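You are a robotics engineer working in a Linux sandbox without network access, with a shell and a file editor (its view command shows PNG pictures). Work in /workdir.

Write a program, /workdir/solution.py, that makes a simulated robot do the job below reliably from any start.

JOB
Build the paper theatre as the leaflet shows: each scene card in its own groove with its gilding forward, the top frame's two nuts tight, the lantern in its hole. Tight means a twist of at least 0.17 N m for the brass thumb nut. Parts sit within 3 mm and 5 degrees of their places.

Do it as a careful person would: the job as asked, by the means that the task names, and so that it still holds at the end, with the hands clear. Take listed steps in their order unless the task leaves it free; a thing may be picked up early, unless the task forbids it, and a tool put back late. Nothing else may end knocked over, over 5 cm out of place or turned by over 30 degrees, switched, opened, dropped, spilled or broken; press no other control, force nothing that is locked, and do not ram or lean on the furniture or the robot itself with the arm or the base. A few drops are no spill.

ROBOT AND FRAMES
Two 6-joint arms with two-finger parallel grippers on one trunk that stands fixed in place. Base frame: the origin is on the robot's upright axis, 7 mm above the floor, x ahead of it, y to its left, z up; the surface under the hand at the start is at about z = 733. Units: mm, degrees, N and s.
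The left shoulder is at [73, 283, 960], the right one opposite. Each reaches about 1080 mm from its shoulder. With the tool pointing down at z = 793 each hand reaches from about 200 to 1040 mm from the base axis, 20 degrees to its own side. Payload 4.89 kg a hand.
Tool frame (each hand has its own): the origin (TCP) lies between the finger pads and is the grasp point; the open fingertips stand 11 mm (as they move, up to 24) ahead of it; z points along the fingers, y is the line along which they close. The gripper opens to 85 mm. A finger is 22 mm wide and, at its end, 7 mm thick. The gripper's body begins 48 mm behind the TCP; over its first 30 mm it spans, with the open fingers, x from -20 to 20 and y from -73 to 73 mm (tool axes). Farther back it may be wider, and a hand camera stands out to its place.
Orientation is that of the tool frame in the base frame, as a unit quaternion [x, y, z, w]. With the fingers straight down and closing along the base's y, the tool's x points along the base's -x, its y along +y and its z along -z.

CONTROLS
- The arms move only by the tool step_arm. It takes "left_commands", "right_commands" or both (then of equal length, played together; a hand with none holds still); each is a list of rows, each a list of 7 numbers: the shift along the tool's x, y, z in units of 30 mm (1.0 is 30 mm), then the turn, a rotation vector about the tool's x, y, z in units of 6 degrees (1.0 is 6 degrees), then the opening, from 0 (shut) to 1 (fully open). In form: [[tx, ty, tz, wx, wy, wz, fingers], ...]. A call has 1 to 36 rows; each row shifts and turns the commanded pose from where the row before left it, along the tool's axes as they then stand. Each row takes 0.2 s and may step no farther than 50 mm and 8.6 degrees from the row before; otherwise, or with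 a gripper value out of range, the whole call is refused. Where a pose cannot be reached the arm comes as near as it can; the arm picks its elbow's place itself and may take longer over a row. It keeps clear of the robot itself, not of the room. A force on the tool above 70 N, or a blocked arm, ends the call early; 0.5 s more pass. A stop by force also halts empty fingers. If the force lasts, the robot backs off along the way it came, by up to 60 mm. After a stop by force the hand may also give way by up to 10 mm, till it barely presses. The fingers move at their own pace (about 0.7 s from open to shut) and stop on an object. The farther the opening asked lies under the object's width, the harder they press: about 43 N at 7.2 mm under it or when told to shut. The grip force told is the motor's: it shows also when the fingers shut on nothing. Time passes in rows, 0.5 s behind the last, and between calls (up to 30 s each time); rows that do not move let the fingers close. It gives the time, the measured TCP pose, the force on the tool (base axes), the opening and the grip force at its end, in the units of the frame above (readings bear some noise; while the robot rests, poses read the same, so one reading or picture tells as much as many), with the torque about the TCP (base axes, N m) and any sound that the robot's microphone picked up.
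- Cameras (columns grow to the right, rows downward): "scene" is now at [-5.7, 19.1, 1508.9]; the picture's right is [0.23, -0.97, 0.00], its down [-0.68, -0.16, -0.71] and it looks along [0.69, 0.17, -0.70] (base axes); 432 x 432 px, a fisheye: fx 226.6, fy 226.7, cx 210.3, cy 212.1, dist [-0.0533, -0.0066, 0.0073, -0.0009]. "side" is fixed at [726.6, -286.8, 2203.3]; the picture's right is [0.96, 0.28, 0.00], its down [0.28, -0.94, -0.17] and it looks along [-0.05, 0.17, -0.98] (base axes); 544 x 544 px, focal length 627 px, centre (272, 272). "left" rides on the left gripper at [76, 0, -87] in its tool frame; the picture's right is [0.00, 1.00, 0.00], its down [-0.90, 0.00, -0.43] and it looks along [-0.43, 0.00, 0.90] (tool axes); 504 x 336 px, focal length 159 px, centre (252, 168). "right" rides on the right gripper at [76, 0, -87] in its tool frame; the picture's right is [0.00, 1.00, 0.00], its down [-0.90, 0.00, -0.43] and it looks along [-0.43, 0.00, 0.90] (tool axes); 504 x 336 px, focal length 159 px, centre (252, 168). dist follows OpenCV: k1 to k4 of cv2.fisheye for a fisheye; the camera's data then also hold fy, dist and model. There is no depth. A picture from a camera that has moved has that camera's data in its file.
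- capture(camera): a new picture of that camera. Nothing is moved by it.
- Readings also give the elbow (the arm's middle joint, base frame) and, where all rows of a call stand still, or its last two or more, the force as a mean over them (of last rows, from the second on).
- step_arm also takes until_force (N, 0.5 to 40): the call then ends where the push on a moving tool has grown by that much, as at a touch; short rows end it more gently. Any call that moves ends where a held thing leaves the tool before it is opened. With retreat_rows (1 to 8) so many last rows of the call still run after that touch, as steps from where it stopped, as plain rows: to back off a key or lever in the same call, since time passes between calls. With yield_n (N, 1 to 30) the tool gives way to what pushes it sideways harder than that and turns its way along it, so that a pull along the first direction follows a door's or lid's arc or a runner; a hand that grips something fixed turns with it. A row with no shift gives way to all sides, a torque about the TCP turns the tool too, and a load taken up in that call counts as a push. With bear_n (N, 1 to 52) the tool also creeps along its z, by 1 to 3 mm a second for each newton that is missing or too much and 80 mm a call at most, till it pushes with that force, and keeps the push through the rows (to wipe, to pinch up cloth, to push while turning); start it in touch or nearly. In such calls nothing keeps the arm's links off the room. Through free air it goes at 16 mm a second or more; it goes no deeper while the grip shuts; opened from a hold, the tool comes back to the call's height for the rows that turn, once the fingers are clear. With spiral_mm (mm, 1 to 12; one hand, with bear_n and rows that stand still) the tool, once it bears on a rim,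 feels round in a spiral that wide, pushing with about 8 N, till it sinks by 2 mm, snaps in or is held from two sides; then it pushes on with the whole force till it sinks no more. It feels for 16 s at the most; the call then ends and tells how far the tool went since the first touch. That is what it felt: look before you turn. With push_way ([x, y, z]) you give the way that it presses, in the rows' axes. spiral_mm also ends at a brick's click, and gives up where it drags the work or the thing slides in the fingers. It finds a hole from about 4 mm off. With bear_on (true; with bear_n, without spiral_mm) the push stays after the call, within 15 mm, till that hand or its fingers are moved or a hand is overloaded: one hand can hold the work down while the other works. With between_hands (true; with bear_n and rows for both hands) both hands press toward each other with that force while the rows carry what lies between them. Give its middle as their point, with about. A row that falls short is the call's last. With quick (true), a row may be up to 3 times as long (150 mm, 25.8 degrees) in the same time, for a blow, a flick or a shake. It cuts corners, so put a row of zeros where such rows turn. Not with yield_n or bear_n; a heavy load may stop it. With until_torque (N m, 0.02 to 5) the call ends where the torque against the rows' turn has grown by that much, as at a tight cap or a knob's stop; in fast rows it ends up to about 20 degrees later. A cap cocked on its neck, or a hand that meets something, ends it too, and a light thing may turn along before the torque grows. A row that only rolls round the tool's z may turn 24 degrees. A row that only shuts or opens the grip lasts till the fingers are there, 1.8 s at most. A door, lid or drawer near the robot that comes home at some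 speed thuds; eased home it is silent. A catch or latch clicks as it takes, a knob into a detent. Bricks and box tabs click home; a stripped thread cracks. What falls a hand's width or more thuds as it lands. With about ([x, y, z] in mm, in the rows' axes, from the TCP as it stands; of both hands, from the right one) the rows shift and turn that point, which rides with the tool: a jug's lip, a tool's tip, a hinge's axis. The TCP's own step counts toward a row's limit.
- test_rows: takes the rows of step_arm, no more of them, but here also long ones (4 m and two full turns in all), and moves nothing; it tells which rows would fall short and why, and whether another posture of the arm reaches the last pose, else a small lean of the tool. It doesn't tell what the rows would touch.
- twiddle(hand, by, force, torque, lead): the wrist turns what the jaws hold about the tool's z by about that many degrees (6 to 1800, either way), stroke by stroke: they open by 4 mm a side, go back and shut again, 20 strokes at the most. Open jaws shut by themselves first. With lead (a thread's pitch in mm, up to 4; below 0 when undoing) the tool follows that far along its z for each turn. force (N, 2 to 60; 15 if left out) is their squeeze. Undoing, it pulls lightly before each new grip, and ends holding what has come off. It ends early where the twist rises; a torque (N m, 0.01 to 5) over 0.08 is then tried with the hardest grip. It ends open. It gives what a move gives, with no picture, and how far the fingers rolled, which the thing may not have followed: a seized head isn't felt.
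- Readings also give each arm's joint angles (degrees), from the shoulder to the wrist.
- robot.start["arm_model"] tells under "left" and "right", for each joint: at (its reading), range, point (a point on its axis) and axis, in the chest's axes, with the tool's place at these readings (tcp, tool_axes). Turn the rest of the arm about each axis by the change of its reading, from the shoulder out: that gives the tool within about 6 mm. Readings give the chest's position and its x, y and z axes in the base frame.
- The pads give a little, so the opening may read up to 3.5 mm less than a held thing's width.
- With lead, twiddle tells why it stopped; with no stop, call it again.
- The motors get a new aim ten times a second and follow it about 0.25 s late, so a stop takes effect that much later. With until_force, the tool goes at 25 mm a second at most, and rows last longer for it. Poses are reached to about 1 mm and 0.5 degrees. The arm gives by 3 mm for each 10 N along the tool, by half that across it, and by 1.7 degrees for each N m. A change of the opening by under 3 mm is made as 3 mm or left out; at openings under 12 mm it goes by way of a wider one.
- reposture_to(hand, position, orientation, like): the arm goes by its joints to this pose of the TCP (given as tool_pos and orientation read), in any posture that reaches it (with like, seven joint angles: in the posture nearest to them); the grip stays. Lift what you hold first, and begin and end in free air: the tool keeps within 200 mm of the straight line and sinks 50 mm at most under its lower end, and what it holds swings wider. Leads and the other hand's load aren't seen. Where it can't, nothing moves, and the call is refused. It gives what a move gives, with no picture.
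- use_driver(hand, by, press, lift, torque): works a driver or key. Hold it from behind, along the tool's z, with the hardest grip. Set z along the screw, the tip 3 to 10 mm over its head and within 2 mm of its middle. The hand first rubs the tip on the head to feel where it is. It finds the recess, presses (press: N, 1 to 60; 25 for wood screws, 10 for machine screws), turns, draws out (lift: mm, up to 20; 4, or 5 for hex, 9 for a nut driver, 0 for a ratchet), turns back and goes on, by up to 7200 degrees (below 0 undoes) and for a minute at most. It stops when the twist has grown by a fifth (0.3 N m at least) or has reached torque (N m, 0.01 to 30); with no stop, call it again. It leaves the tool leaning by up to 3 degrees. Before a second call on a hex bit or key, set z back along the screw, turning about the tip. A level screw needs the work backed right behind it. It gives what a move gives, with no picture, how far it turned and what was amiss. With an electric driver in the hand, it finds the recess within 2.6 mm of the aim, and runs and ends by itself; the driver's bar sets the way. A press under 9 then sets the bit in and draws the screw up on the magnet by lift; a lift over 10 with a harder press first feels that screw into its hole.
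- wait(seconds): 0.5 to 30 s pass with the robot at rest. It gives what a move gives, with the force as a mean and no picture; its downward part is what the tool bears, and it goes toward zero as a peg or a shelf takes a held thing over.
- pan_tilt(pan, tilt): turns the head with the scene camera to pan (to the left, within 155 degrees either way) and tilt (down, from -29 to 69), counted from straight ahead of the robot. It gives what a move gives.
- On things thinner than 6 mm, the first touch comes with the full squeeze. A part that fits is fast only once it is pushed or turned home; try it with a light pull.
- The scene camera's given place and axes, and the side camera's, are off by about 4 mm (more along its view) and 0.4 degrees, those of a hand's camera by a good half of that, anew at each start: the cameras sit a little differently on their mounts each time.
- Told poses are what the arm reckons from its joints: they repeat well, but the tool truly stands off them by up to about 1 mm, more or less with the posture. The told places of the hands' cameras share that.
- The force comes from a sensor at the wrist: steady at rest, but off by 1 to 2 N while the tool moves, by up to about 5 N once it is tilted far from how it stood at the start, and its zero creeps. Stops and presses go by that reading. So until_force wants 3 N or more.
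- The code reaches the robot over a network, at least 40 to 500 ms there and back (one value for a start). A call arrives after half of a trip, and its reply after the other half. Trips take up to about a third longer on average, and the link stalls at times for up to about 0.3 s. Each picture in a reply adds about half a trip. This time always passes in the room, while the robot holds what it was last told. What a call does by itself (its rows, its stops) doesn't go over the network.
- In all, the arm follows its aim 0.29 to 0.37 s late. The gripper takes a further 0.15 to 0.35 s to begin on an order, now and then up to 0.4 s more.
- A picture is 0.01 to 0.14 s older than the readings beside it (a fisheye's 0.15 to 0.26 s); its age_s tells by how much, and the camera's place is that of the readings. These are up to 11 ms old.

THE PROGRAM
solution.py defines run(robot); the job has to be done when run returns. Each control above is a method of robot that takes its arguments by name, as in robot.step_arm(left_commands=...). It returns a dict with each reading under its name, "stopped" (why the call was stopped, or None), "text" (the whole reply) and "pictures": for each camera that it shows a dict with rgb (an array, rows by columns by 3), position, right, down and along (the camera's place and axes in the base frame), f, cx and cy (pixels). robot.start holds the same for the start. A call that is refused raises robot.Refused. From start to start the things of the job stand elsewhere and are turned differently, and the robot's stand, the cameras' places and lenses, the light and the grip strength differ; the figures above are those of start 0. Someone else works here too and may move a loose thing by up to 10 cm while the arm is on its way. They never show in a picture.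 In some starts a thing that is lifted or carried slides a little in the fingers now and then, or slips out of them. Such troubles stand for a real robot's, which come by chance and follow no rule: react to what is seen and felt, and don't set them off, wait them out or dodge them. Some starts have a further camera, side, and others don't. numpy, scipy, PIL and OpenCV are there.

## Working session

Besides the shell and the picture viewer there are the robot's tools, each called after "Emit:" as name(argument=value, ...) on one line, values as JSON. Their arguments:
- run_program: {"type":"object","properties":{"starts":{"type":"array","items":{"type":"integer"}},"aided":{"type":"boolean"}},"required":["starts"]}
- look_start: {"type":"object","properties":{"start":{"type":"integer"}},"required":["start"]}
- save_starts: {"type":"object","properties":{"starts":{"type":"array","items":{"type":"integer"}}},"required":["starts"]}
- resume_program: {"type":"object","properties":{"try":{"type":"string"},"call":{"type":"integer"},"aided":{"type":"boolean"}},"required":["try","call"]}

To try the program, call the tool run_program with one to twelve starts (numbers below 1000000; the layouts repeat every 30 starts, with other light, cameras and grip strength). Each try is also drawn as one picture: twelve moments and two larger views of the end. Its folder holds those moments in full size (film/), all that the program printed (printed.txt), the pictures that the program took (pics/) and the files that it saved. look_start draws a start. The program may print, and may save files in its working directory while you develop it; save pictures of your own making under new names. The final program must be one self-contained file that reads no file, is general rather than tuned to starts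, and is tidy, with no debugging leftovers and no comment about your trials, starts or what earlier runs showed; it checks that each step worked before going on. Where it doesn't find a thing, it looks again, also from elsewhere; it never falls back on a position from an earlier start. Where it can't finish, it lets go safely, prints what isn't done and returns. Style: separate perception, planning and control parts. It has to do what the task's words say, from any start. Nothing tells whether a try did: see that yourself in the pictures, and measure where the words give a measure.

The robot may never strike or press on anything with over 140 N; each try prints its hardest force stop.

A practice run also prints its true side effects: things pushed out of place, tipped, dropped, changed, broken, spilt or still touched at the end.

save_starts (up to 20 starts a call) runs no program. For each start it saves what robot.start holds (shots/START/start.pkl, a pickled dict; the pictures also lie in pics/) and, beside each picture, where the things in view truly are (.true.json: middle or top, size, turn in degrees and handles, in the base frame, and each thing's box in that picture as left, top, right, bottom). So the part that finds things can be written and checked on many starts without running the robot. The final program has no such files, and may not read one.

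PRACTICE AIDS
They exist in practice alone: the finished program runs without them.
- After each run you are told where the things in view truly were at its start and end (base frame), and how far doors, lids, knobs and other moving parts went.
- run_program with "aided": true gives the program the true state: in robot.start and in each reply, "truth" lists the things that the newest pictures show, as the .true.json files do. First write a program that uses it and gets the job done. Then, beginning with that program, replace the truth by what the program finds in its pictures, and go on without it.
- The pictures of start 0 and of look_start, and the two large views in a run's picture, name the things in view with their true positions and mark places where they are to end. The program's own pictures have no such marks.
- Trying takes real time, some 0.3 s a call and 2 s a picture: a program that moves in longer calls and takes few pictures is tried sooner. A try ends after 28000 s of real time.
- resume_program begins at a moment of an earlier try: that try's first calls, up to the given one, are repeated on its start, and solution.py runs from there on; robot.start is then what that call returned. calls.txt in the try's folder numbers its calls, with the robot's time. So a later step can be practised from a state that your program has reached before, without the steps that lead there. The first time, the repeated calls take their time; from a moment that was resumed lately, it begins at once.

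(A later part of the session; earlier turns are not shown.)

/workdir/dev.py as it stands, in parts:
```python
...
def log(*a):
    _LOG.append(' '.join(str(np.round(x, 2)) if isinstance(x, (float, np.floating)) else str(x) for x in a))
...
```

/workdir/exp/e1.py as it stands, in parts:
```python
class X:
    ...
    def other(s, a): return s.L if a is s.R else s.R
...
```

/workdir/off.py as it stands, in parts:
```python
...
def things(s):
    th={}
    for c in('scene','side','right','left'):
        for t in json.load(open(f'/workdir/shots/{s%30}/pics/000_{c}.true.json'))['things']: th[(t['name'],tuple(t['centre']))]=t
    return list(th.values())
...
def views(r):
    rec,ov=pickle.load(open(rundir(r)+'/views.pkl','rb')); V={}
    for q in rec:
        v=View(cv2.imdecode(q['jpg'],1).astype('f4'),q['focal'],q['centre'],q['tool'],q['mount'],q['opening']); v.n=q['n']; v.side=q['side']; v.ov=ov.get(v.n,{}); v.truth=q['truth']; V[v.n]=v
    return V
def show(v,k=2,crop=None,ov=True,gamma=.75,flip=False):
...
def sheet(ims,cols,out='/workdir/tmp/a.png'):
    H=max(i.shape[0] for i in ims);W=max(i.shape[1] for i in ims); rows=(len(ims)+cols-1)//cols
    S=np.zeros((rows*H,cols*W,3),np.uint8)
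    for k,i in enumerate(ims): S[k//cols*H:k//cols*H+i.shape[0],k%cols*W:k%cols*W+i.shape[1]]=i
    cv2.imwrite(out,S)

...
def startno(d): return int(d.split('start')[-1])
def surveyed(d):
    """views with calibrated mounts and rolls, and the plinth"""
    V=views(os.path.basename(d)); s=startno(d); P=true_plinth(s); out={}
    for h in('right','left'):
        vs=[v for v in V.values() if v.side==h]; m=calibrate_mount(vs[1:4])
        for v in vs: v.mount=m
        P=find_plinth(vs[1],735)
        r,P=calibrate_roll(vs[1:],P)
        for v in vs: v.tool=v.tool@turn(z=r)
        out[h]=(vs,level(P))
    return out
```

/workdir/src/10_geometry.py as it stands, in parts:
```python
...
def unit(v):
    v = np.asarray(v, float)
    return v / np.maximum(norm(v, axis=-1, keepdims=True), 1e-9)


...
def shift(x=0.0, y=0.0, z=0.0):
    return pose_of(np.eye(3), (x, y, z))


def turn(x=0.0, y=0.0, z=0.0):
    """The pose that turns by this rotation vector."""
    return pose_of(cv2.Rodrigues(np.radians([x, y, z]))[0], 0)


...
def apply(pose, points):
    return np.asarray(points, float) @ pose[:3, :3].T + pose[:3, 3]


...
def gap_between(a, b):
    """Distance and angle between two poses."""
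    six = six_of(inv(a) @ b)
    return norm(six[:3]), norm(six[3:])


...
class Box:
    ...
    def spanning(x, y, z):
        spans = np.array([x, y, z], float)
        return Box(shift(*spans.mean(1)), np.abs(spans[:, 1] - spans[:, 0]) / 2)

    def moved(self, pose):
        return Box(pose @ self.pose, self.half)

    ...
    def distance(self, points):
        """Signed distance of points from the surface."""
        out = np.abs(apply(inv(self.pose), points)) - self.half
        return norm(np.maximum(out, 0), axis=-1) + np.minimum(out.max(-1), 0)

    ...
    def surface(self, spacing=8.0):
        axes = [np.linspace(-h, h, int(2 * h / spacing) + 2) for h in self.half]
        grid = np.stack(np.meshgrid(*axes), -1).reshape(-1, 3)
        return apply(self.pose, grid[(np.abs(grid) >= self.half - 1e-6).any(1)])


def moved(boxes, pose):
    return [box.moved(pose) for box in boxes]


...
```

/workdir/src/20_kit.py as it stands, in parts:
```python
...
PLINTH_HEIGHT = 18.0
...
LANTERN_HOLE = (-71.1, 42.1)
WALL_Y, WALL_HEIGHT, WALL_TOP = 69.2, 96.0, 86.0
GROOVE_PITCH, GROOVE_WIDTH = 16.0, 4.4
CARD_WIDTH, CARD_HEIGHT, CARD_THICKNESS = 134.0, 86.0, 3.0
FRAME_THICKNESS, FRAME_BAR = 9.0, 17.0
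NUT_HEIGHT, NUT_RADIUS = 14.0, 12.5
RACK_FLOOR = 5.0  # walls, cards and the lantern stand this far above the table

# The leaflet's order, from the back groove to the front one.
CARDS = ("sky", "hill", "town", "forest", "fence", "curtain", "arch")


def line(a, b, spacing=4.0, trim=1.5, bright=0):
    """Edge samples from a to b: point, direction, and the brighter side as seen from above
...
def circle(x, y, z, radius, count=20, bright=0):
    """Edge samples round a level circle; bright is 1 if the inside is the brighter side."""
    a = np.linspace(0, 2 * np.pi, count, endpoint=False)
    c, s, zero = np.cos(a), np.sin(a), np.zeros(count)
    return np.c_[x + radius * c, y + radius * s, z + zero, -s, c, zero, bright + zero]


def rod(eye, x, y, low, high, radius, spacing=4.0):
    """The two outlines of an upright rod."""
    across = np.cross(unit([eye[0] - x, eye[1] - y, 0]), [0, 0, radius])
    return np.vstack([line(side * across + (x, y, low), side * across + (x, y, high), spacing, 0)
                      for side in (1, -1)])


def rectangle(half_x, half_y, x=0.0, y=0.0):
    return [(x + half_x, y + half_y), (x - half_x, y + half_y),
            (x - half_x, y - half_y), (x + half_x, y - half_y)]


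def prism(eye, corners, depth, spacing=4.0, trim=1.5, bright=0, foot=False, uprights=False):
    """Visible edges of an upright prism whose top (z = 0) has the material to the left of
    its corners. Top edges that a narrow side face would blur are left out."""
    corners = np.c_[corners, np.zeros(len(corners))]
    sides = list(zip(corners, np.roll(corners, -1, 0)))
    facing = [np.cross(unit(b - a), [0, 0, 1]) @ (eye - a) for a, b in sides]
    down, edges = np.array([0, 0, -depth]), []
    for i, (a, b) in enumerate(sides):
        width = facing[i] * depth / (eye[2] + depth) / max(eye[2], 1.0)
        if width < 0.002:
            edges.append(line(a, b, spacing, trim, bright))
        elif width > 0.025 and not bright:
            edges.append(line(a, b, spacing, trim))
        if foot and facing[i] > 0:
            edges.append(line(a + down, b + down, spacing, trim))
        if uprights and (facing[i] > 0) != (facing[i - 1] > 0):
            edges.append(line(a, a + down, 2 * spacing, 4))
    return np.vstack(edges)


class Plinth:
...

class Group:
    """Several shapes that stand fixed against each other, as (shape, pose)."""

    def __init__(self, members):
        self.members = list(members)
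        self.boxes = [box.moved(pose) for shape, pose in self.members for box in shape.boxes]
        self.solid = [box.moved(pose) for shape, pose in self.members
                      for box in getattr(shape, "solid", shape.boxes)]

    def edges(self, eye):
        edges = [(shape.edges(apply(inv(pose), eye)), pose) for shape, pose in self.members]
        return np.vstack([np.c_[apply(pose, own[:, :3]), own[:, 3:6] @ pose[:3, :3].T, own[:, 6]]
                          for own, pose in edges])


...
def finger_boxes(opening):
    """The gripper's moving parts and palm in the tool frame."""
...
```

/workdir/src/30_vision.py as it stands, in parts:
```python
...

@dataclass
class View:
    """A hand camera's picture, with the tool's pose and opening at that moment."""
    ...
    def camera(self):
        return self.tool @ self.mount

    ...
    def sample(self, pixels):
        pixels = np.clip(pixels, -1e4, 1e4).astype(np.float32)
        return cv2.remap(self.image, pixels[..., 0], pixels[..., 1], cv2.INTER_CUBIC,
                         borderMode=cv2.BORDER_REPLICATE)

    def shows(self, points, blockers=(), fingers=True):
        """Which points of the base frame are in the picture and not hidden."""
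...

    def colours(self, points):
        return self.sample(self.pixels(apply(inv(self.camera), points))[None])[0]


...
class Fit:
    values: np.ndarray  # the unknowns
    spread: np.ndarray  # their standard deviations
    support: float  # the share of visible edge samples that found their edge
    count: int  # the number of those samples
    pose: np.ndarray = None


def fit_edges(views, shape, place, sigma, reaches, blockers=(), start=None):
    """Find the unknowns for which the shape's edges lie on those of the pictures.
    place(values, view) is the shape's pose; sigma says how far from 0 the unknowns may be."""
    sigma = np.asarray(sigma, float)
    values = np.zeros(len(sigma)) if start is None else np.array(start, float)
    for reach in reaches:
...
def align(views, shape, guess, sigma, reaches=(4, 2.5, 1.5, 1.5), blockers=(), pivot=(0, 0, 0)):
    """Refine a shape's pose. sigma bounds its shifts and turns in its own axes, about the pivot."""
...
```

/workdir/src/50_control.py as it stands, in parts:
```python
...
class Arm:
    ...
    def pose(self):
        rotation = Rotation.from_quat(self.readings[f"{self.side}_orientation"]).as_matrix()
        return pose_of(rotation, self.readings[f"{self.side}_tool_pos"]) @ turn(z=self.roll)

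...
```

```bash
cd /workdir && python3 - <<'EOF'
p='src/20_kit.py'; s=open(p).read()
s=s.replace('69.2, 96.0, 86.0','69.2, 96.0, 88.0')
s=s.replace('''NUT_HEIGHT, NUT_RADIUS = 14.0, 12.5
''','''NUT_HEIGHT, NUT_RADIUS = 14.0, 12.2
LANTERN_HEIGHT, LANTERN_PEG, LANTERN_RADIUS = 67.0, 7.0, 7.5
''')
s=s.replace('''# The leaflet's order, from the back groove to the front one.
CARDS = ("sky", "hill", "town", "forest", "fence", "curtain", "arch")
''','''# The leaflet's order, from the back groove to the front one, and each card's colour.
CARDS = {"sky": (55, 80, 150), "hill": (115, 85, 160), "town": (50, 120, 125),
         "forest": (70, 125, 55), "fence": (200, 120, 55), "curtain": (160, 45, 50),
         "arch": (215, 205, 165)}
''')
s=s.replace('''class Group:''','''class Nut:
    boxes = [Box.spanning((-12.5, 12.5), (-12.5, 12.5), (-NUT_HEIGHT, 0))]
    solid = [Box.spanning((-8, 8), (-8, 8), (-NUT_HEIGHT, -1.5))]

    @staticmethod
    def edges(eye):
        edges = [circle(0, 0, -1.2, NUT_RADIUS, 32), circle(0, 0, 0, 2.7, 10, -1)]
        if norm(eye[:2]) > 0.4 * eye[2]:
            rim = circle(0, 0, -9.5, NUT_RADIUS, 24)
            edges.append(rim[unit(rim[:, :2]) @ unit(eye[:2]) > 0.6])
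        return np.vstack(edges)


class Lantern:
    boxes = [Box.spanning((-7.5, 7.5), (-7.5, 7.5), (-LANTERN_HEIGHT, 0))]
    solid = [Box.spanning((-6.6, 6.6), (-6.6, 6.6), (-6.5, -5)),
             Box.spanning((-5.5, 5.5), (-5.5, 5.5), (-21, -8)),
             Box.spanning((-2, 2), (-2, 2), (-58, -21))]

    @staticmethod
    def edges(eye):
        return np.vstack([circle(0, 0, -7, LANTERN_RADIUS, 24), rod(eye, 0, 0, -50, -26, 2.2, 3),
                          circle(0, 0, LANTERN_PEG - LANTERN_HEIGHT, LANTERN_RADIUS, 20)])


class Leaflet:
    """It leans back, towards +x; its origin is the middle of its lower edge."""
    SHEET = turn(y=-63) @ shift(148.5)
    boxes = [Box.spanning((-148.5, 148.5), (-210, 210), (-3, 0)).moved(SHEET)]

    @classmethod
    def edges(cls, eye):
        corners = apply(cls.SHEET, np.c_[rectangle(148.5, 210), np.zeros(4)])
        return np.vstack([line(a, b, 8, 5, 1) for a, b in zip(corners, np.roll(corners, -1, 0))])


class Group:''')
open(p,'w').write(s)

p='src/30_vision.py'; s=open(p).read()
s=s.replace('''    def colours(self, points):
        return self.sample(self.pixels(apply(inv(self.camera), points))[None])[0]
''','''    def tones(self, blockers=()):
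        """The picture in log colours; NaN where the gripper or a blocker shows."""
        tones = np.log(cv2.GaussianBlur(self.image, (0, 0), 0.7) + 12)
        for box in [*blockers, *moved(finger_boxes(self.opening), self.tool)]:
            points = apply(inv(self.camera), box.surface(20))
            pixels = np.clip(self.pixels(points[points[:, 2] > 5]), -5000, 5000)
            if len(pixels) > 2:
                cv2.fillConvexPoly(tones, cv2.convexHull(pixels.astype(np.int32)), (np.nan,) * 3)
        return tones

    def tones_at(self, tones, in_camera):
        pixels = np.clip(self.pixels(in_camera), -1e4, 1e4).astype(np.float32)
        return cv2.remap(tones, pixels, None, cv2.INTER_LINEAR, borderValue=(np.nan,) * 3)
''')
s=s[:s.index('@dataclass\nclass Chart')]
s+='''def contrasts(pairs, weight=1.0):
    """Probes: two points whose colours are compared, and a weight."""
    pairs = np.reshape(pairs, (-1, 6))
    return np.c_[pairs, np.full(len(pairs), weight)]


def across(edges, inside, outside, weight=1.0):
    """Probes across edge samples, from their left (as seen from above) to their right."""
    left = np.cross([0, 0, 1], edges[:, 3:6])
    return contrasts(np.c_[edges[:, :3] + inside * left, edges[:, :3] - outside * left], weight)


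def outline(corners, spacing):
    return np.vstack([line((*a, 0), (*b, 0), spacing, 10)
                      for a, b in zip(corners, corners[1:] + corners[:1])])


def towards(colour, full):
    """Rates a difference of log colours by how far it goes in one direction."""
    return lambda difference: np.clip(difference @ np.float32(colour) / full, -1, 1)


def unlike(full):
    return lambda difference: np.minimum(norm(difference, axis=-1) / full, 1)


@dataclass
class Pattern:
    """How a kind of thing is told when it stands on the table."""
    height: float  # of its origin above the table
    probes: np.ndarray
    rate: object
    yaws: tuple
    step: float  # of the search
    score: float  # the least score of the probes
    play: tuple  # how far it may then be from the search's guess
    support: float  # the least support of its edges
    count: int  # the least number of those


PATTERNS = {
    Plinth: Pattern(PLINTH_HEIGHT, across(outline(rectangle(86, 100), 25), 7, 7),
                    towards((-1, -1, -1), 0.9), range(-30, 31, 4), 6, 0.25,
                    (6, 6, 20, 0.1, 0.1, 3), 0.6, 100),
    Leaflet: Pattern(0, np.vstack([across(line((0, 210, 0), (0, -210, 0), 20, 5), 7, 7),
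                                   across(Leaflet.edges(None)[::3][lambda e: 0] if 0 else Leaflet.edges(None)[::4], 7, 7)]),
                     towards((1, 1, 1), 0.9), range(-30, 31, 2), 5, 0.3,
                     (6, 8, 1, 0.1, 2, 2), 0.6, 35),
    Wall: Pattern(RACK_FLOOR + WALL_HEIGHT, np.vstack([
        across(line((7, -62, 0), (7, 62, 0), 16, 6), 3, 3),
        contrasts([(3, s * 58, 0, 3, s * 66, 0) for s in (1, -1)], 3),
        contrasts([(-4, y, 0, -4, y + 8, 0) for y in range(-48, 49, 16)], 2),
        contrasts([(3, y, 0, 3, y + 8, 0) for y in range(-48, 49, 16)], -1.5)]),
        unlike(0.4), (0, 180), 2, 0.5, (3, 3, 2, 0.3, 1.5, 1.5), 0.7, 80),
    Card: Pattern(RACK_FLOOR + CARD_HEIGHT, np.vstack([
        contrasts([(0, y, 0, s * 4.5, y, 0) for y in range(-60, 61, 20) for s in (1, -1)]),
        contrasts([(0, s * 63, 0, 0, s * 71, 0) for s in (1, -1)], 4),
        contrasts([(0, y - 21, 0, 0, y, 0) for y in range(-42, 64, 21)], -2)]),
        unlike(0.45), (0,), 1.5, 0.5, (2, 3, 2, 0.3, 2.5, 1.5), 0.7, 70),
    Frame: Pattern(FRAME_THICKNESS, np.vstack([
        across(outline(rectangle(66, 99), 28), 7, 7), across(outline(rectangle(49, 56)[::-1], 28), 7, 7)]),
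        towards((1, 1, 1), 0.9), range(-90, 90, 6), 6, 0.3, (6, 6, 2, 0.2, 0.2, 5), 0.7, 80),
    Nut: Pattern(NUT_HEIGHT, np.vstack([
        across(circle(0, 0, 0, 12.5, 10), 4.5, 8), across(circle(0, 0, 0, 8, 5), 0, -8)]),
        towards((0.3, 1, -1), 0.35), (0,), 2.5, 0.5, (2, 2, 1, 0.1, 0.1, 0.1), 0.6, 20),
    Lantern: Pattern(RACK_FLOOR + LANTERN_HEIGHT, np.vstack([
        across(circle(0, 0, -7, 7.5, 8), 4, 4), across(circle(0, 0, -60, 7.5, 8), 4, 4)]),
        towards((-1, 0, 1), 0.2), (0,), 2, 0.5, (2, 2, 1, 1, 1, 0.1), 0.6, 25),
}


def search(view, pattern, ground, blockers, count):
    """The best places for a pattern on the ground plane near the camera, as (score, pose)."""
    level_pose = ground @ shift(z=pattern.height)
    eye = apply(inv(level_pose), view.camera[:3, 3])
    span = np.arange(-1.4 * eye[2], 1.4 * eye[2], pattern.step)
    cells = np.stack(np.meshgrid(eye[0] + span, eye[1] + span, [0.0]), -1).reshape(-1, 3)
    cells = cells[view.shows(apply(level_pose, cells), fingers=False)]
    to_camera, tones = inv(view.camera) @ level_pose, view.tones(blockers)
    weights = pattern.probes[:, 6] / pattern.probes[:, 6].clip(0).sum()
    scores = np.zeros((len(pattern.yaws), len(cells)))
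    for score, yaw in zip(scores, pattern.yaws):
        points = apply(to_camera @ turn(z=yaw), pattern.probes[:, :6].reshape(-1, 3)).astype(np.float32)
        for first in range(0, len(cells), 8000):
            offsets = (cells[first:first + 8000] @ to_camera[:3, :3].T).astype(np.float32)
            seen = view.tones_at(tones, offsets[:, None] + points)
            score[first:first + 8000] = np.nan_to_num(pattern.rate(seen[:, ::2] - seen[:, 1::2])) @ weights
    best, found = scores.max(0), []
    while len(found) < count and len(cells) and best.max() > pattern.score:
        i = best.argmax()
        found.append((best[i], level_pose @ shift(*cells[i]) @ turn(z=pattern.yaws[scores[:, i].argmax()])))
        best[(np.abs(cells - cells[i])[:, :2] < (5 * pattern.step, 20 * pattern.step)).all(1)] = -1
    return found


def spot(view, shape, ground, blockers=(), count=4):
    """Fits of all things of this shape that stand on the table in the view."""
    pattern, fits = PATTERNS[shape], []
    for score, guess in search(view, pattern, ground, blockers, count):
        fit = align([view], shape, guess, pattern.play, (5, 3, 2, 1.5, 1.5), blockers)
        fit.score = score
        if fit.support > pattern.support and fit.count > pattern.count:
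            fits.append(fit)
    return fits
'''
s=s.replace("Leaflet.edges(None)[::3][lambda e: 0] if 0 else ","")
open(p,'w').write(s)
EOF
sed -i 's/P=find_plinth(vs\[1\],735)/P=spot(vs[1],Plinth,shift(z=735))[0].pose/' off.py
cat > t2.py <<'EOF'
from off import *
import sys,time,functools
from multiprocessing import Pool
NM={'Wall':'wall','Card':'card','Frame':'frame','Nut':'nut','Lantern':'lantern','Leaflet':'leaflet','Plinth':'plinth'}
name=sys.argv[1]; shape=globals()[name]; pat=PATTERNS[shape]
def one(d):
    s=startno(d); S=surveyed(d); T=[t for t in things(s) if NM[name] in t['name']]; R=[]
    for h in S:
        vs,P=S[h]
        for i,v in enumerate(vs):
            t0=time.process_time()
            bl=[] if shape is Plinth else moved(Plinth.boxes[:1],P)
            import copy; q=copy.copy(pat); q.score*=0.7
            for sc,g in search(v,q,P@shift(z=-18),bl,8 if name=='Card' else 4):
                f=align([v],shape,g,pat.play,(5,3,2,1.5,1.5),bl)
                c=apply(f.pose,(96 if name=='Leaflet' else 0,0,0))
                ds=[norm(c[:2]-t['centre'][:2]) for t in T]; k=int(np.argmin(ds)) if ds else 0
                ok=bool(ds) and ds[k]<(15 if name=='Leaflet' else 6)
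                R.append((s,h[0]+str(i),ok,T[k]['name'][:7]+str(k) if ok else '',sc,f.support,f.count,ds[k] if ds else 0,apply(inv(P),f.pose[:3,3]),time.process_time()-t0))
    return R,len(T)
if __name__=='__main__':
    cv2.setNumThreads(1)
    dirs=sorted(sum((glob.glob(f'runs/{r}_*') for r in (sys.argv[2:] or ['010'])),[]))
    with Pool(os.cpu_count()) as p: RS=p.map(one,dirs)
    passed=lambda r:r[4]>pat.score and r[5]>pat.support and r[6]>pat.count
    for R,n in RS:
        D={}
        for r in R:
            if r[2]: D.setdefault(r[3],[]).append(r[1] if passed(r) else '('+r[1]+')')
        print(R[0][0] if R else '?',f'{len(D)}/{n}',' | '.join(k+':'+' '.join(v) for k,v in D.items()))
    A=[r for R,n in RS for r in R]; G=np.array([r[4:8] for r in A if r[2]]); 
    print('true pct 0/10/50/100 (score,support,count,err)\n',np.percentile(G,[0,10,50,100],axis=0).T,'cpu',max(r[-1] for r in A))
    B=sorted([r for r in A if not r[2]],key=lambda r:-r[4]*r[5])
    print('false',len(B),'passed',sum(map(passed,B)))
    for r in B[:8]: print('  ',r[0],r[1],np.array(r[4:8]),r[8],passed(r))
EOF
nproc; for k in Plinth Wall Card; do echo == $k; OMP_NUM_THREADS=1 OPENBLAS_NUM_THREADS=1 python3 t2.py $k; done
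```

```text
2
== Plinth
11 1/1 theatre0:r0 r1 r2 (r3) r6 l0 l1 l2 l4 l6
14 1/1 theatre0:r0 r1 r2 r3 r4 r6 l0 l1 l2 l3 l4 l6
16 1/1 theatre0:r0 r1 r2 (r3) r6 l0 l1 l2 l6
2 1/1 theatre0:r0 r1 r2 (r3) r6 (l0) l1 l2 (l3) l6
21 1/1 theatre0:r0 r1 r2 r4 r6 l0 l1 l2 l3 l4 l6
26 1/1 theatre0:r0 r1 r2 (r3) r6 l0 l1 l2 l3 l6
29 1/1 theatre0:r0 r1 (r2) r6 l0 l1 l2 (l3) l6
8 1/1 theatre0:r0 r1 r2 r3 r6 l1 (l2) (l3) l6
true pct 0/10/50/100 (score,support,count,err)
 [[  0.43   0.66   0.83   1.  ]
 [  0.34   0.55   0.91   0.97]
 [ 67.   101.2  209.5  286.  ]
 [  0.06   0.37   1.04   4.67]] cpu 1.0015703699999996
false 368 passed 4
   21 r6 [  0.55   0.68 139.    22.  ] [21.84 -0.02 -0.33] True
   21 l6 [  0.55   0.68 138.    28.13] [28.35 -0.37 -1.03] True
   26 r6 [  0.52   0.66 139.    22.46] [22.83  0.53 -1.22] True
   16 l0 [  0.57   0.55 134.   189.64] [ -7.43 189.73 -12.7 ] False
   26 r0 [  0.46   0.67 123.    24.36] [24.74  0.34 -1.16] True
   21 l0 [  0.53   0.57  46.   207.55] [ 38.47 203.83   5.36] False
   8 l0 [ 0.84  0.36 83.   13.13] [-3.44 13.7   3.66] False
   26 l5 [  0.63   0.44 109.   138.63] [ -9.52 139.11   0.5 ] False
== Wall
11 2/2 grooved1:r0 r1 r2 | grooved0:l1 l3 l4
14 2/2 grooved1:r0 r1 r2 r3 | grooved0:l1 l2 l3 l4 l5
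16 2/2 grooved1:r1 r2 r3 | grooved0:l0 l1 l2 l3 l4 l5
2 2/2 grooved1:r1 r2 (r3) | grooved0:l1 l3 l4 l5
21 2/2 grooved1:r0 r1 r2 r3 | grooved0:l1 l3 l4 l5
26 2/2 grooved0:r0 l1 l2 l3 l4 | grooved1:r1 r2 r3
29 2/2 grooved0:r0 l1 l2 l3 l4 l5 | grooved1:r0 r1 r2 r3
8 2/2 grooved1:r0 r1 r2 r3 | grooved0:l1 l2 l3 l4
true pct 0/10/50/100 (score,support,count,err)
 [[  0.66   0.72   0.84   0.94]
 [  0.51   0.8    0.87   0.99]
 [ 82.   144.   210.   245.  ]
 [  0.08   0.35   0.86   4.67]] cpu 0.6859905400000001
false 383 passed 2
   11 l0 [  0.88   0.66 120.   129.35] [-90.16 250.96  84.06] False
   14 l2 [  0.78   0.72 128.   135.09] [-97.03 234.8   83.57] True
   2 l2 [  0.89   0.62 100.    95.21] [-56.75 233.36  82.9 ] False
   16 l5 [  0.88   0.62 103.   159.39] [-119.14  256.58   81.5 ] False
   21 l2 [  0.89   0.61  99.   157.54] [-119.72  234.79   77.96] False
   26 l2 [  0.96   0.56  91.   158.  ] [-120.92  237.17   87.21] False
   29 r1 [  0.76   0.68 167.    27.06] [ 30.09 208.06  82.75] False
   21 r0 [  0.75   0.69 123.    51.38] [ -53.41 -232.67   84.82] False
== Card
11 7/7 arch sc6:(r0) l0 l1 l2 (l5) l6 | curtain5:(r0) r2 r6 | forest 3:r0 r0 r1 r2 r5 | sky sce0:(r0) r1 r2 r3 r5 (r6) | fence s4:(r0) l1 l2 l3 l4 (l4) l6 (l6) | town sc2:l0 l1 l2 l5 l6 | hill sc1:(l1) l2 l3 (l6)
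14 7/7 sky sce0:(r0) r1 r2 r3 r5 r6 | forest 3:r0 r1 r2 r5 r6 | curtain5:r0 r1 r2 r6 | arch sc6:l0 l1 l2 (l5) l6 | town sc2:l0 (l1) (l2) l6 | fence s4:l1 (l2) l3 (l4) (l5) (l6) | hill sc1:l1 l2 (l3) l6
16 7/7 curtain5:r0 r2 r6 | forest 3:r0 (r1) r2 r5 r6 | sky sce0:r0 r1 r2 r3 r5 r6 | arch sc6:(l0) l2 l5 l6 | hill sc1:l0 l1 (l2) l3 l5 l6 | fence s4:l0 l1 l2 l3 l5 l6 | town sc2:(l0) l1 l2 l5 l6
2 7/7 arch sc6:(r0) (r0) l0 l1 l2 l5 l6 | forest 3:(r0) r1 r2 r5 r6 | curtain5:(r0) (r2) r6 | sky sce0:r1 r2 r3 r5 r6 | town sc2:l0 l1 l2 l6 | hill sc1:(l1) l2 l3 l5 l6 | fence s4:l1 l2 l3 l5 l6
21 7/7 sky sce0:r0 r1 r2 r3 r5 r6 | curtain5:r0 r2 r6 | forest 3:(r1) r2 r5 r6 | arch sc6:l0 l1 l2 l5 l6 | town sc2:l0 l1 l2 l6 | hill sc1:l1 l2 (l3) (l6) | fence s4:l2 (l3) l4 l6
26 7/7 arch sc6:r0 l0 l1 l2 (l5) l6 | hill sc1:(r0) (l0) l0 l1 l2 l3 l6 | curtain5:(r0) r2 r6 | forest 3:r0 (r1) r2 r5 r6 | town sc2:r0 l0 l1 l2 l6 | sky sce0:r0 r1 r2 r3 r5 r6 | fence s4:l1 l2 l3 l6
29 7/7 arch sc6:r0 (l0) l1 l2 (l5) l6 | sky sce0:r0 r1 r2 r3 r5 r6 | curtain5:r0 r1 r2 (r5) r6 | forest 3:r0 r1 r2 r5 r6 | town sc2:l0 l1 (l2) l6 | hill sc1:(l0) l1 l2 l3 l6 | fence s4:l1 l2 l3 l6
8 7/7 curtain5:r0 r1 r2 r6 | sky sce0:(r0) r1 r2 r3 r5 (r6) | forest 3:r0 r1 r2 r5 r6 | town sc2:l0 l2 l6 | arch sc6:l0 l1 l2 (l5) l6 | hill sc1:l0 l1 l2 (l3) | fence s4:(l1) l2 l3 (l6) l6
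true pct 0/10/50/100 (score,support,count,err)
 [[  0.53   0.68   0.86   0.98]
 [  0.42   0.64   0.87   1.  ]
 [ 47.    95.4  133.   162.  ]
 [  0.12   0.53   1.5    5.99]] cpu 0.6638352000000003
false 623 passed 55
   16 l1 [  0.96   0.85 139.     6.02] [-91.71 241.11  74.46] True
   21 l5 [  0.78   0.8  131.    10.42] [-126.32  244.67   73.96] True
   11 r6 [  0.78   0.79 129.     7.87] [ -92.71 -228.21   73.1 ] True
   21 r0 [  0.77   0.79 128.     8.93] [ -88.77 -243.55   71.78] True
   2 r0 [ 0.71  0.86 79.   50.34] [ 40.03 238.77  74.67] True
   21 r1 [  0.94   0.64 105.     7.32] [-124.67 -228.84   72.24] False
   2 l0 [  0.73   0.8  130.   155.23] [-264.82  310.1    72.88] True
   8 l6 [  0.9    0.65 106.     6.35] [-54.63 230.86  73.6 ] False
```

```bash
cd /workdir && for k in Frame Nut Lantern Leaflet; do echo == $k; OMP_NUM_THREADS=1 OPENBLAS_NUM_THREADS=1 python3 t2.py $k; done
```

```text
== Frame
== Nut
11 2/2 brass t1:(r1) l3 l4 | brass t0:(l0) l2 l3 l4 l5
14 2/2 brass t1:r0 r1 r2 r6 l0 l1 l2 l6 | brass t0:l1 l2 l3 l4
16 2/2 brass t1:r3 l0 l1 l3 l4 l5 l6 | brass t0:l0 l1 l2 l3 l4 l5 l6
2 2/2 brass t1:(r0) l0 l2 l5 l6 | brass t0:r0 r1 r2 r6 l0 l1 l2 l6
21 2/2 brass t0:l0 l1 l2 l5 l6 | brass t1:(l0) l1 l4 l5
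26 2/2 brass t0:(r0) l0 l3 l4 (l5) | brass t1:l0 l2 l3 l5 (l6)
29 2/2 brass t1:r0 r6 l0 (l2) l6 | brass t0:r0 l0 l2 l3 l4 l5
8 2/2 brass t0:l0 l6 | brass t1:l0 (l1) l2 l3 l5 l6
true pct 0/10/50/100 (score,support,count,err)
 [[ 0.48  0.56  0.69  1.  ]
 [ 0.41  0.63  0.9   1.  ]
 [15.   28.4  41.   50.  ]
 [ 0.08  0.4   1.05  5.75]] cpu 0.21711524999999998
false 311 passed 5
   11 l2 [ 0.62  0.73 36.    9.57] [158.67 300.48  -3.75] True
   11 l1 [ 0.64  0.63 31.    9.47] [161.18 296.62  -3.71] True
   11 l6 [ 0.68  0.59 29.   10.33] [ 20.41 399.64  -3.66] False
   29 l6 [ 0.65  0.59 29.    7.34] [ 15.89 353.77  -3.46] False
   26 r1 [  0.67   0.57  28.   177.93] [-129.35  167.08   -4.03] False
   26 r6 [  0.6    0.63  31.   527.3 ] [ -17.97 -176.64   -3.76] True
   11 l1 [ 0.69  0.55 27.    9.53] [ 23.01 399.42  -3.75] False
   21 r1 [ 0.65  0.57 28.    7.44] [153.98 331.04  -3.39] False
== Lantern
11 1/1 toy str0:r0 (r1) r2 r3 (r5) r6
14 1/1 toy str0:r0 r1 r2 r3 r5 r6
16 1/1 toy str0:r0 r1 r2 r3 r5 r6
2 1/1 toy str0:r0 (r1) r2 r3 r5 r6
21 1/1 toy str0:r0 r1 r2 r3 r5 r6
26 1/1 toy str0:r0 r1 r2 r3 r5 r6
29 1/1 toy str0:r0 r1 r2 r3 r5 r6
8 1/1 toy str0:r0 r1 r2 r3 r5 r6
true pct 0/10/50/100 (score,support,count,err)
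 [[ 0.74  0.87  0.95  1.  ]
 [ 0.43  0.68  0.93  1.  ]
 [22.   28.   42.5  50.  ]
 [ 0.03  0.22  0.57  4.28]] cpu 0.2570465089999998
false 400 passed 41
   2 l6 [  0.92   0.82  32.   664.74] [-39.26 309.1   53.3 ] True
   11 l0 [  0.94   0.79  31.   523.59] [-121.58  164.76   53.59] True
   21 l0 [  1.     0.69  33.   651.52] [-122.36  293.13   54.02] True
   2 l0 [  0.92   0.74  25.   545.  ] [-122.76  185.87   53.66] False
   2 l5 [  0.91   0.73  36.   526.72] [-132.07  166.23   53.86] True
   11 l5 [  0.95   0.69  34.   527.13] [-132.35  166.92   54.12] True
   26 r6 [  0.89   0.72  29.   539.14] [-41.39 182.58  53.74] True
   29 r0 [  0.89   0.72  28.   555.26] [-38.32 199.69  54.19] True
== Leaflet
11 0/0 
14 0/0 
16 0/0 
2 0/0 
21 0/0 
26 0/0 
29 0/0 
8 1/1 leaflet0:r0 r1 r4 l1 l4 l5
true pct 0/10/50/100 (score,support,count,err)
 [[ 0.41  0.42  0.51  0.6 ]
 [ 0.83  0.88  0.98  1.  ]
 [43.   44.   58.   79.  ]
 [ 0.82  2.35  6.15 14.97]] cpu 5.746159188
false 442 passed 64
   21 l4 [ 0.58  1.   68.    0.  ] [128.18  37.56 -17.98] True
   2 l4 [ 0.64  0.9  77.    0.  ] [194.36  84.06 -17.85] True
   11 r4 [ 0.63  0.9  69.    0.  ] [224.1 -55.1 -17.5] True
   16 r4 [ 0.64  0.89 72.    0.  ] [253.28 -63.95 -17.66] True
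   29 l4 [ 0.6   0.93 69.    0.  ] [204.07  49.91 -18.02] True
   29 r4 [ 0.53  1.   60.    0.  ] [202.7   50.13 -17.99] True
   11 l4 [ 0.53  1.   54.    0.  ] [224.34 -56.51 -18.01] True
   16 l4 [ 0.52  1.   52.    0.  ] [253.16 -65.23 -18.02] Truemultiprocessing.pool.RemoteTraceback: 
"""
Traceback (most recent call last):
  File "/workdir/t2.py", line 15, in one
    f=align([v],shape,g,pat.play,(5,3,2,1.5,1.5),bl)
  File "<string>", line 478, in align
  File "<string>", line 434, in fit_edges
  File "<string>", line 458, in match_edges
  File "<string>", line 250, in edges
  File "<string>", line 190, in prism
ValueError: need at least one array to concatenate
"""

The above exception was the direct cause of the following exception:

Traceback (most recent call last):
  File "/workdir/t2.py", line 24, in <module>
    with Pool(os.cpu_count()) as p: RS=p.map(one,dirs)
                                       ~~~~~^^^^^^^^^^
ValueError: need at least one array to concatenate
```

```bash
cd /workdir && python3 - <<'EOF'
p='src/20_kit.py'; s=open(p).read()
s=s.replace("down, edges = np.array([0, 0, -depth]), []","down, edges = np.array([0, 0, -depth]), [np.zeros((0, 7))]")
open(p,'w').write(s)
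p='src/30_vision.py'; s=open(p).read()
s=s[:s.index('@dataclass\nclass Pattern')]
s+='''@dataclass
class Pattern:
    """How a shape is told when it stands on the table."""
    height: float  # of its origin above the table
    probes: np.ndarray
    rate: object
    yaws: object
    step: float  # of the search
    score: float  # the least score of the probes
    play: tuple  # how far the shape may be from where the probes fit best
    merit: float  # the least merit of its edge fit


PATTERNS = {
    Plinth: Pattern(
        PLINTH_HEIGHT, across(outline(rectangle(86, 100), 25), 7, 7),
        towards((-1, -1, -1), 0.9), range(-30, 31, 4), 6, 0.4, (6, 6, 20, 0.1, 0.1, 3), 60),
    Leaflet: Pattern(
        0, np.vstack([across(line((0, 210, 0), (0, -210, 0), 28, 10), 7, 9),
                      across(Leaflet.edges(None)[::8], 7, 9)]),
        towards((1, 1, 1), 0.9), range(-30, 31, 3), 7, 0.25, (6, 8, 1, 0.1, 2, 2), 30),
    Wall: Pattern(
        RACK_FLOOR + WALL_HEIGHT,
        np.vstack([across(line((7, -62, 0), (7, 62, 0), 16, 6), 3, 3),
                   contrasts([(3, s * 58, 0, 3, s * 66, 0) for s in (1, -1)], 3),
                   contrasts([(-4, y, 0, -4, y + 8, 0) for y in range(-48, 49, 16)], 2),
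                   contrasts([(3, y, 0, 3, y + 8, 0) for y in range(-48, 49, 16)], -1.5)]),
        unlike(0.4), (0, 180), 2, 0.6, (3, 3, 2, 0.3, 1.5, 1.5), 120),
    Card: Pattern(
        RACK_FLOOR + CARD_HEIGHT,
        np.vstack([contrasts([(0, y, 0, x, y, 0) for y in range(-60, 61, 20) for x in (4.5, -4.5)]),
                   contrasts([(0, s * 63, 0, 0, s * 71, 0) for s in (1, -1)], 4),
                   contrasts([(0, y - 21, 0, 0, y, 0) for y in range(-42, 64, 21)], -2)]),
        unlike(0.45), (0,), 1.5, 0.55, (2, 3, 2, 0.3, 2.5, 1.5), 60),
    Frame: Pattern(
        FRAME_THICKNESS, np.vstack([across(outline(rectangle(66, 99), 28), 7, 7),
                                    across(outline(rectangle(49, 56)[::-1], 28), 7, 7)]),
        towards((1, 1, 1), 0.9), range(-90, 90, 6), 6, 0.3, (6, 6, 2, 0.2, 0.2, 5), 60),
    Nut: Pattern(
        NUT_HEIGHT, np.vstack([across(circle(0, 0, 0, 12.5, 10), 4.5, 8),
                               across(circle(0, 0, 0, 8, 5), 0, -8)]),
        towards((0.3, 1, -1), 0.35), (0,), 2.5, 0.5, (3, 3, 1, 0.1, 0.1, 0.1), 25),
    Lantern: Pattern(
        RACK_FLOOR + LANTERN_HEIGHT,
        np.vstack([across(circle(0, 0, z, LANTERN_RADIUS, 8), 4, 4) for z in (-7, -60)]),
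        towards((-1, 0, 1), 0.2), (0,), 2, 0.7, (2, 2, 1, 1, 1, 0.1), 30),
}


def search(view, pattern, table, blockers, count):
    """The poses near the camera at which a pattern's probes fit best."""
    plane = table @ shift(z=pattern.height)
    eye = apply(inv(plane), view.camera[:3, 3])
    span = np.arange(-1.4 * eye[2], 1.4 * eye[2], pattern.step)
    cells = np.stack(np.meshgrid(eye[0] + span, eye[1] + span, [0.0]), -1).reshape(-1, 3)
    cells = cells[view.shows(apply(plane, cells), fingers=False)]
    to_camera, tones = inv(view.camera) @ plane, view.tones(blockers)
    offsets = (cells @ to_camera[:3, :3].T).astype(np.float32)
    weights = pattern.probes[:, 6] / pattern.probes[:, 6].clip(0).sum()
    scores = np.zeros((len(pattern.yaws), len(cells)))
    for score, yaw in zip(scores, pattern.yaws):
        points = apply(to_camera @ turn(z=yaw), pattern.probes[:, :6].reshape(-1, 3))
        for first in range(0, len(cells), 8000):
            seen = view.tones_at(tones, offsets[first:first + 8000, None] + points.astype(np.float32))
            ratings = np.nan_to_num(pattern.rate(seen[:, ::2] - seen[:, 1::2]))
            score[first:first + 8000] = ratings @ weights
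    best, found = scores.max(0), []
    while len(found) < count and best.max(initial=0) > pattern.score:
        i = best.argmax()
        found.append(plane @ shift(*cells[i]) @ turn(z=pattern.yaws[scores[:, i].argmax()]))
        best[(np.abs(cells - cells[i])[:, :2] < (6 * pattern.step, 15 * pattern.step)).all(1)] = -1
    return found


def spot(views, shape, table, blockers=(), count=3):
    """Fits of the things of this shape that stand on the table, the most convincing first.
    Each guess from one view has to hold up in all of them."""
    pattern, fits = PATTERNS[shape], []
    for view in views:
        for guess in search(view, pattern, table, blockers, count):
            first = align([view], shape, guess, pattern.play, (5, 3, 2), blockers)
            if first.support > 0.45:
                fits.append(align(views, shape, first.pose, pattern.play, (3, 2, 1.5), blockers))
    distinct = []
    for fit in sorted(fits, key=lambda fit: -fit.merit):
        if fit.merit > pattern.merit and all(
                min(box.distance(fit.pose[:3, 3]) for box in moved(shape.boxes, other.pose)) > 15
                and gap_between(fit.pose, other.pose)[0] > 15 for other in distinct):
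            distinct.append(fit)
    return distinct


def colour_at(views, points):
    """The median log colour of points of the base frame, in the nearest view that shows them."""
    for view in sorted(views, key=lambda view: norm(view.camera[:3, 3] - points.mean(0))):
        tones = view.tones_at(view.tones(), apply(inv(view.camera), points)[None])[0]
        tones = tones[np.isfinite(tones[:, 0])]
        if len(tones) > len(points) / 3:
            return np.median(tones, 0)
    return np.full(3, np.nan)
'''
s=s.replace('''    pose: np.ndarray = None

''','''    pose: np.ndarray = None

    @property
    def merit(self):
        """Samples that found their edge less those that did not."""
        return self.count * (2 - 1 / max(self.support, 1e-3))

''',1)
open(p,'w').write(s)
EOF
sed -i 's/P=spot(vs\[1\],Plinth,shift(z=735))\[0\].pose/P=spot(vs[1:2],Plinth,shift(z=735))[0].pose/' off.py
cat > t3.py <<'EOF'
from off import *
import sys,time,copy
from multiprocessing import Pool
NM={Card:'card',Wall:'wall',Leaflet:'leaflet',Frame:'frame',Lantern:'lantern',Nut:'nut'}
MER={k:p.merit for k,p in PATTERNS.items()}
def one(d):
    s=startno(d); S=surveyed(d); out=[]; cols=[]
    for k in NM: PATTERNS[k].merit=0
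    for h in S:
        vs,P=S[h]; vs=vs[1:4]; bl=moved(Plinth.boxes[:1],P); o=f'{s:2d}{h[0]}'
        grey=colour_at(vs,apply(P,np.array([(x,y,0) for x in(-60,-30,0,30) for y in(-30,0,20)],float)))
        for shape in NM:
            t0=time.process_time(); T=[t for t in things(s) if NM[shape] in t['name']]
            F=spot(vs[:1] if shape is Leaflet else vs,shape,P@shift(z=-18),bl,7 if shape is Card else 3); o+=f' |{shape.__name__[:3]}'
            for f in F:
                ds=[norm(f.pose[:2,3]-t['centre'][:2]) for t in T]; ok=(bool(ds) and min(ds)<6) or (shape is Leaflet and f is F[0])
                o+=f' {f.merit:.0f}' if ok else f' X{f.merit:.0f}'
                if shape is Card: cols.append((T[int(np.argmin(ds))]['name'][:4] if ok else 'X',s,h,colour_at(vs,apply(f.pose,line((0,-60,0),(0,60,0),8)[:,:3])),grey,f.merit))
                if ok and shape is not Nut: bl=bl+moved(shape.boxes,f.pose)
        out.append(o)
    return out,cols
if __name__=='__main__':
    cv2.setNumThreads(1)
    dirs=sorted(sum((glob.glob(f'runs/{r}_*') for r in (sys.argv[1:] or ['010'])),[]))
    t0=time.time()
    with Pool(2) as p: RS=p.map(one,dirs)
    for o,c in RS: print('\n'.join(o))
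    C=[c for o,cs in RS for c in cs]; pickle.dump(C,open('tmp/cols.pkl','wb'))
    for n in sorted({c[0] for c in C}):
        A=np.array([c[3] for c in C if c[0]==n]); G=np.array([c[4] for c in C if c[0]==n]); ch=lambda A:A-A.mean(1,keepdims=True)
        print(n,len(A),'raw',np.nanmean(ch(A),0),np.nanstd(ch(A),0),'wb',np.nanmean(ch(A-G),0),np.nanstd(ch(A-G),0),'lum',np.nanmean((A-G).mean(1)).round(2),np.nanstd((A-G).mean(1)).round(2))
    print(time.time()-t0)
EOF
OMP_NUM_THREADS=1 OPENBLAS_NUM_THREADS=1 python3 t3.py
```

```text
11r |Car 199 195 135 X17 |Wal 264 |Lea 19 |Fra 334 |Lan 63 X6 |Nut
11l |Car 327 283 279 255 X7 |Wal 578 |Lea |Fra 192 |Lan |Nut 142 135
14r |Car 327 299 187 |Wal 446 X77 |Lea 29 |Fra 151 |Lan 123 X4 X4 |Nut 49
14l |Car 321 307 239 81 |Wal 522 |Lea 15 |Fra |Lan |Nut 111 57
16r |Car 327 218 166 |Wal 422 |Lea |Fra 391 |Lan 118 |Nut 44
16l |Car 337 333 306 178 |Wal 578 X22 |Lea |Fra 269 |Lan |Nut 139 69
 2r |Car 261 219 6 |Wal 338 |Lea 50 |Fra 333 |Lan 131 |Nut 60
 2l |Car 389 255 253 184 |Wal 494 X19 |Lea 26 |Fra 269 |Lan X28 X18 X12 |Nut 87 31
21r |Car 369 173 161 X19 |Wal 520 X25 |Lea 46 |Fra 358 |Lan 135 |Nut
21l |Car 339 273 177 177 |Wal 513 |Lea 56 |Fra 148 |Lan X8 |Nut 66 45
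26r |Car 341 193 145 X67 X43 |Wal 442 X17 |Lea 55 |Fra 283 |Lan 129 X16 |Nut
26l |Car 321 293 217 195 X47 |Wal 510 |Lea 33 |Fra 184 |Lan X4 |Nut 99 82
29r |Car 375 259 198 X51 X12 |Wal 548 X79 |Lea 18 |Fra 131 |Lan 133 |Nut
29l |Car 307 299 277 71 X27 |Wal 520 |Lea 23 |Fra 104 |Lan X10 X8 |Nut 135 34
 8r |Car 253 177 111 |Wal 306 |Lea 52 |Fra 410 |Lan 135 |Nut
 8l |Car 297 293 265 105 X15 |Wal 492 |Lea 43 |Fra 161 |Lan X4 |Nut 83
X 10 raw [ 0.19 -0.   -0.19] [0.11 0.03 0.11] wb [ 0.19  0.   -0.19] [0.1  0.03 0.11] lum -0.06 0.16
arch 8 raw [ 0.08  0.04 -0.12] [0.03 0.02 0.03] wb [ 0.08  0.04 -0.12] [0.01 0.01 0.01] lum 1.08 0.07
curt 8 raw [ 0.51 -0.26 -0.25] [0.03 0.05 0.04] wb [ 0.53 -0.26 -0.27] [0.04 0.05 0.04] lum 0.28 0.22
fenc 8 raw [ 0.43  0.03 -0.46] [0.06 0.04 0.07] wb [ 0.44  0.03 -0.47] [0.05 0.04 0.07] lum 0.47 0.17
fore 8 raw [-0.03  0.24 -0.21] [0.02 0.04 0.05] wb [-0.02  0.24 -0.23] [0.02 0.03 0.03] lum 0.34 0.1
hill 8 raw [ 0.01 -0.2   0.19] [0.03 0.02 0.02] wb [ 0.01 -0.2   0.19] [0.01 0.01 0.02] lum 0.58 0.02
sky  8 raw [-0.29 -0.05  0.34] [0.04 0.02 0.02] wb [-0.28 -0.05  0.32] [0.04 0.02 0.03] lum 0.37 0.09
town 8 raw [-0.31  0.19  0.12] [0.17 0.06 0.12] wb [-0.3   0.19  0.12] [0.15 0.05 0.11] lum 0.29 0.31
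51.01440930366516
```

```bash
cd /workdir && python3 -c "
from off import *
V=views('007')
sheet([show(V[n],5,(192,60,312,200),ov=o) for o in (False,True) for n in (137,180,185)],3)
"
```

```text
(no output)
```

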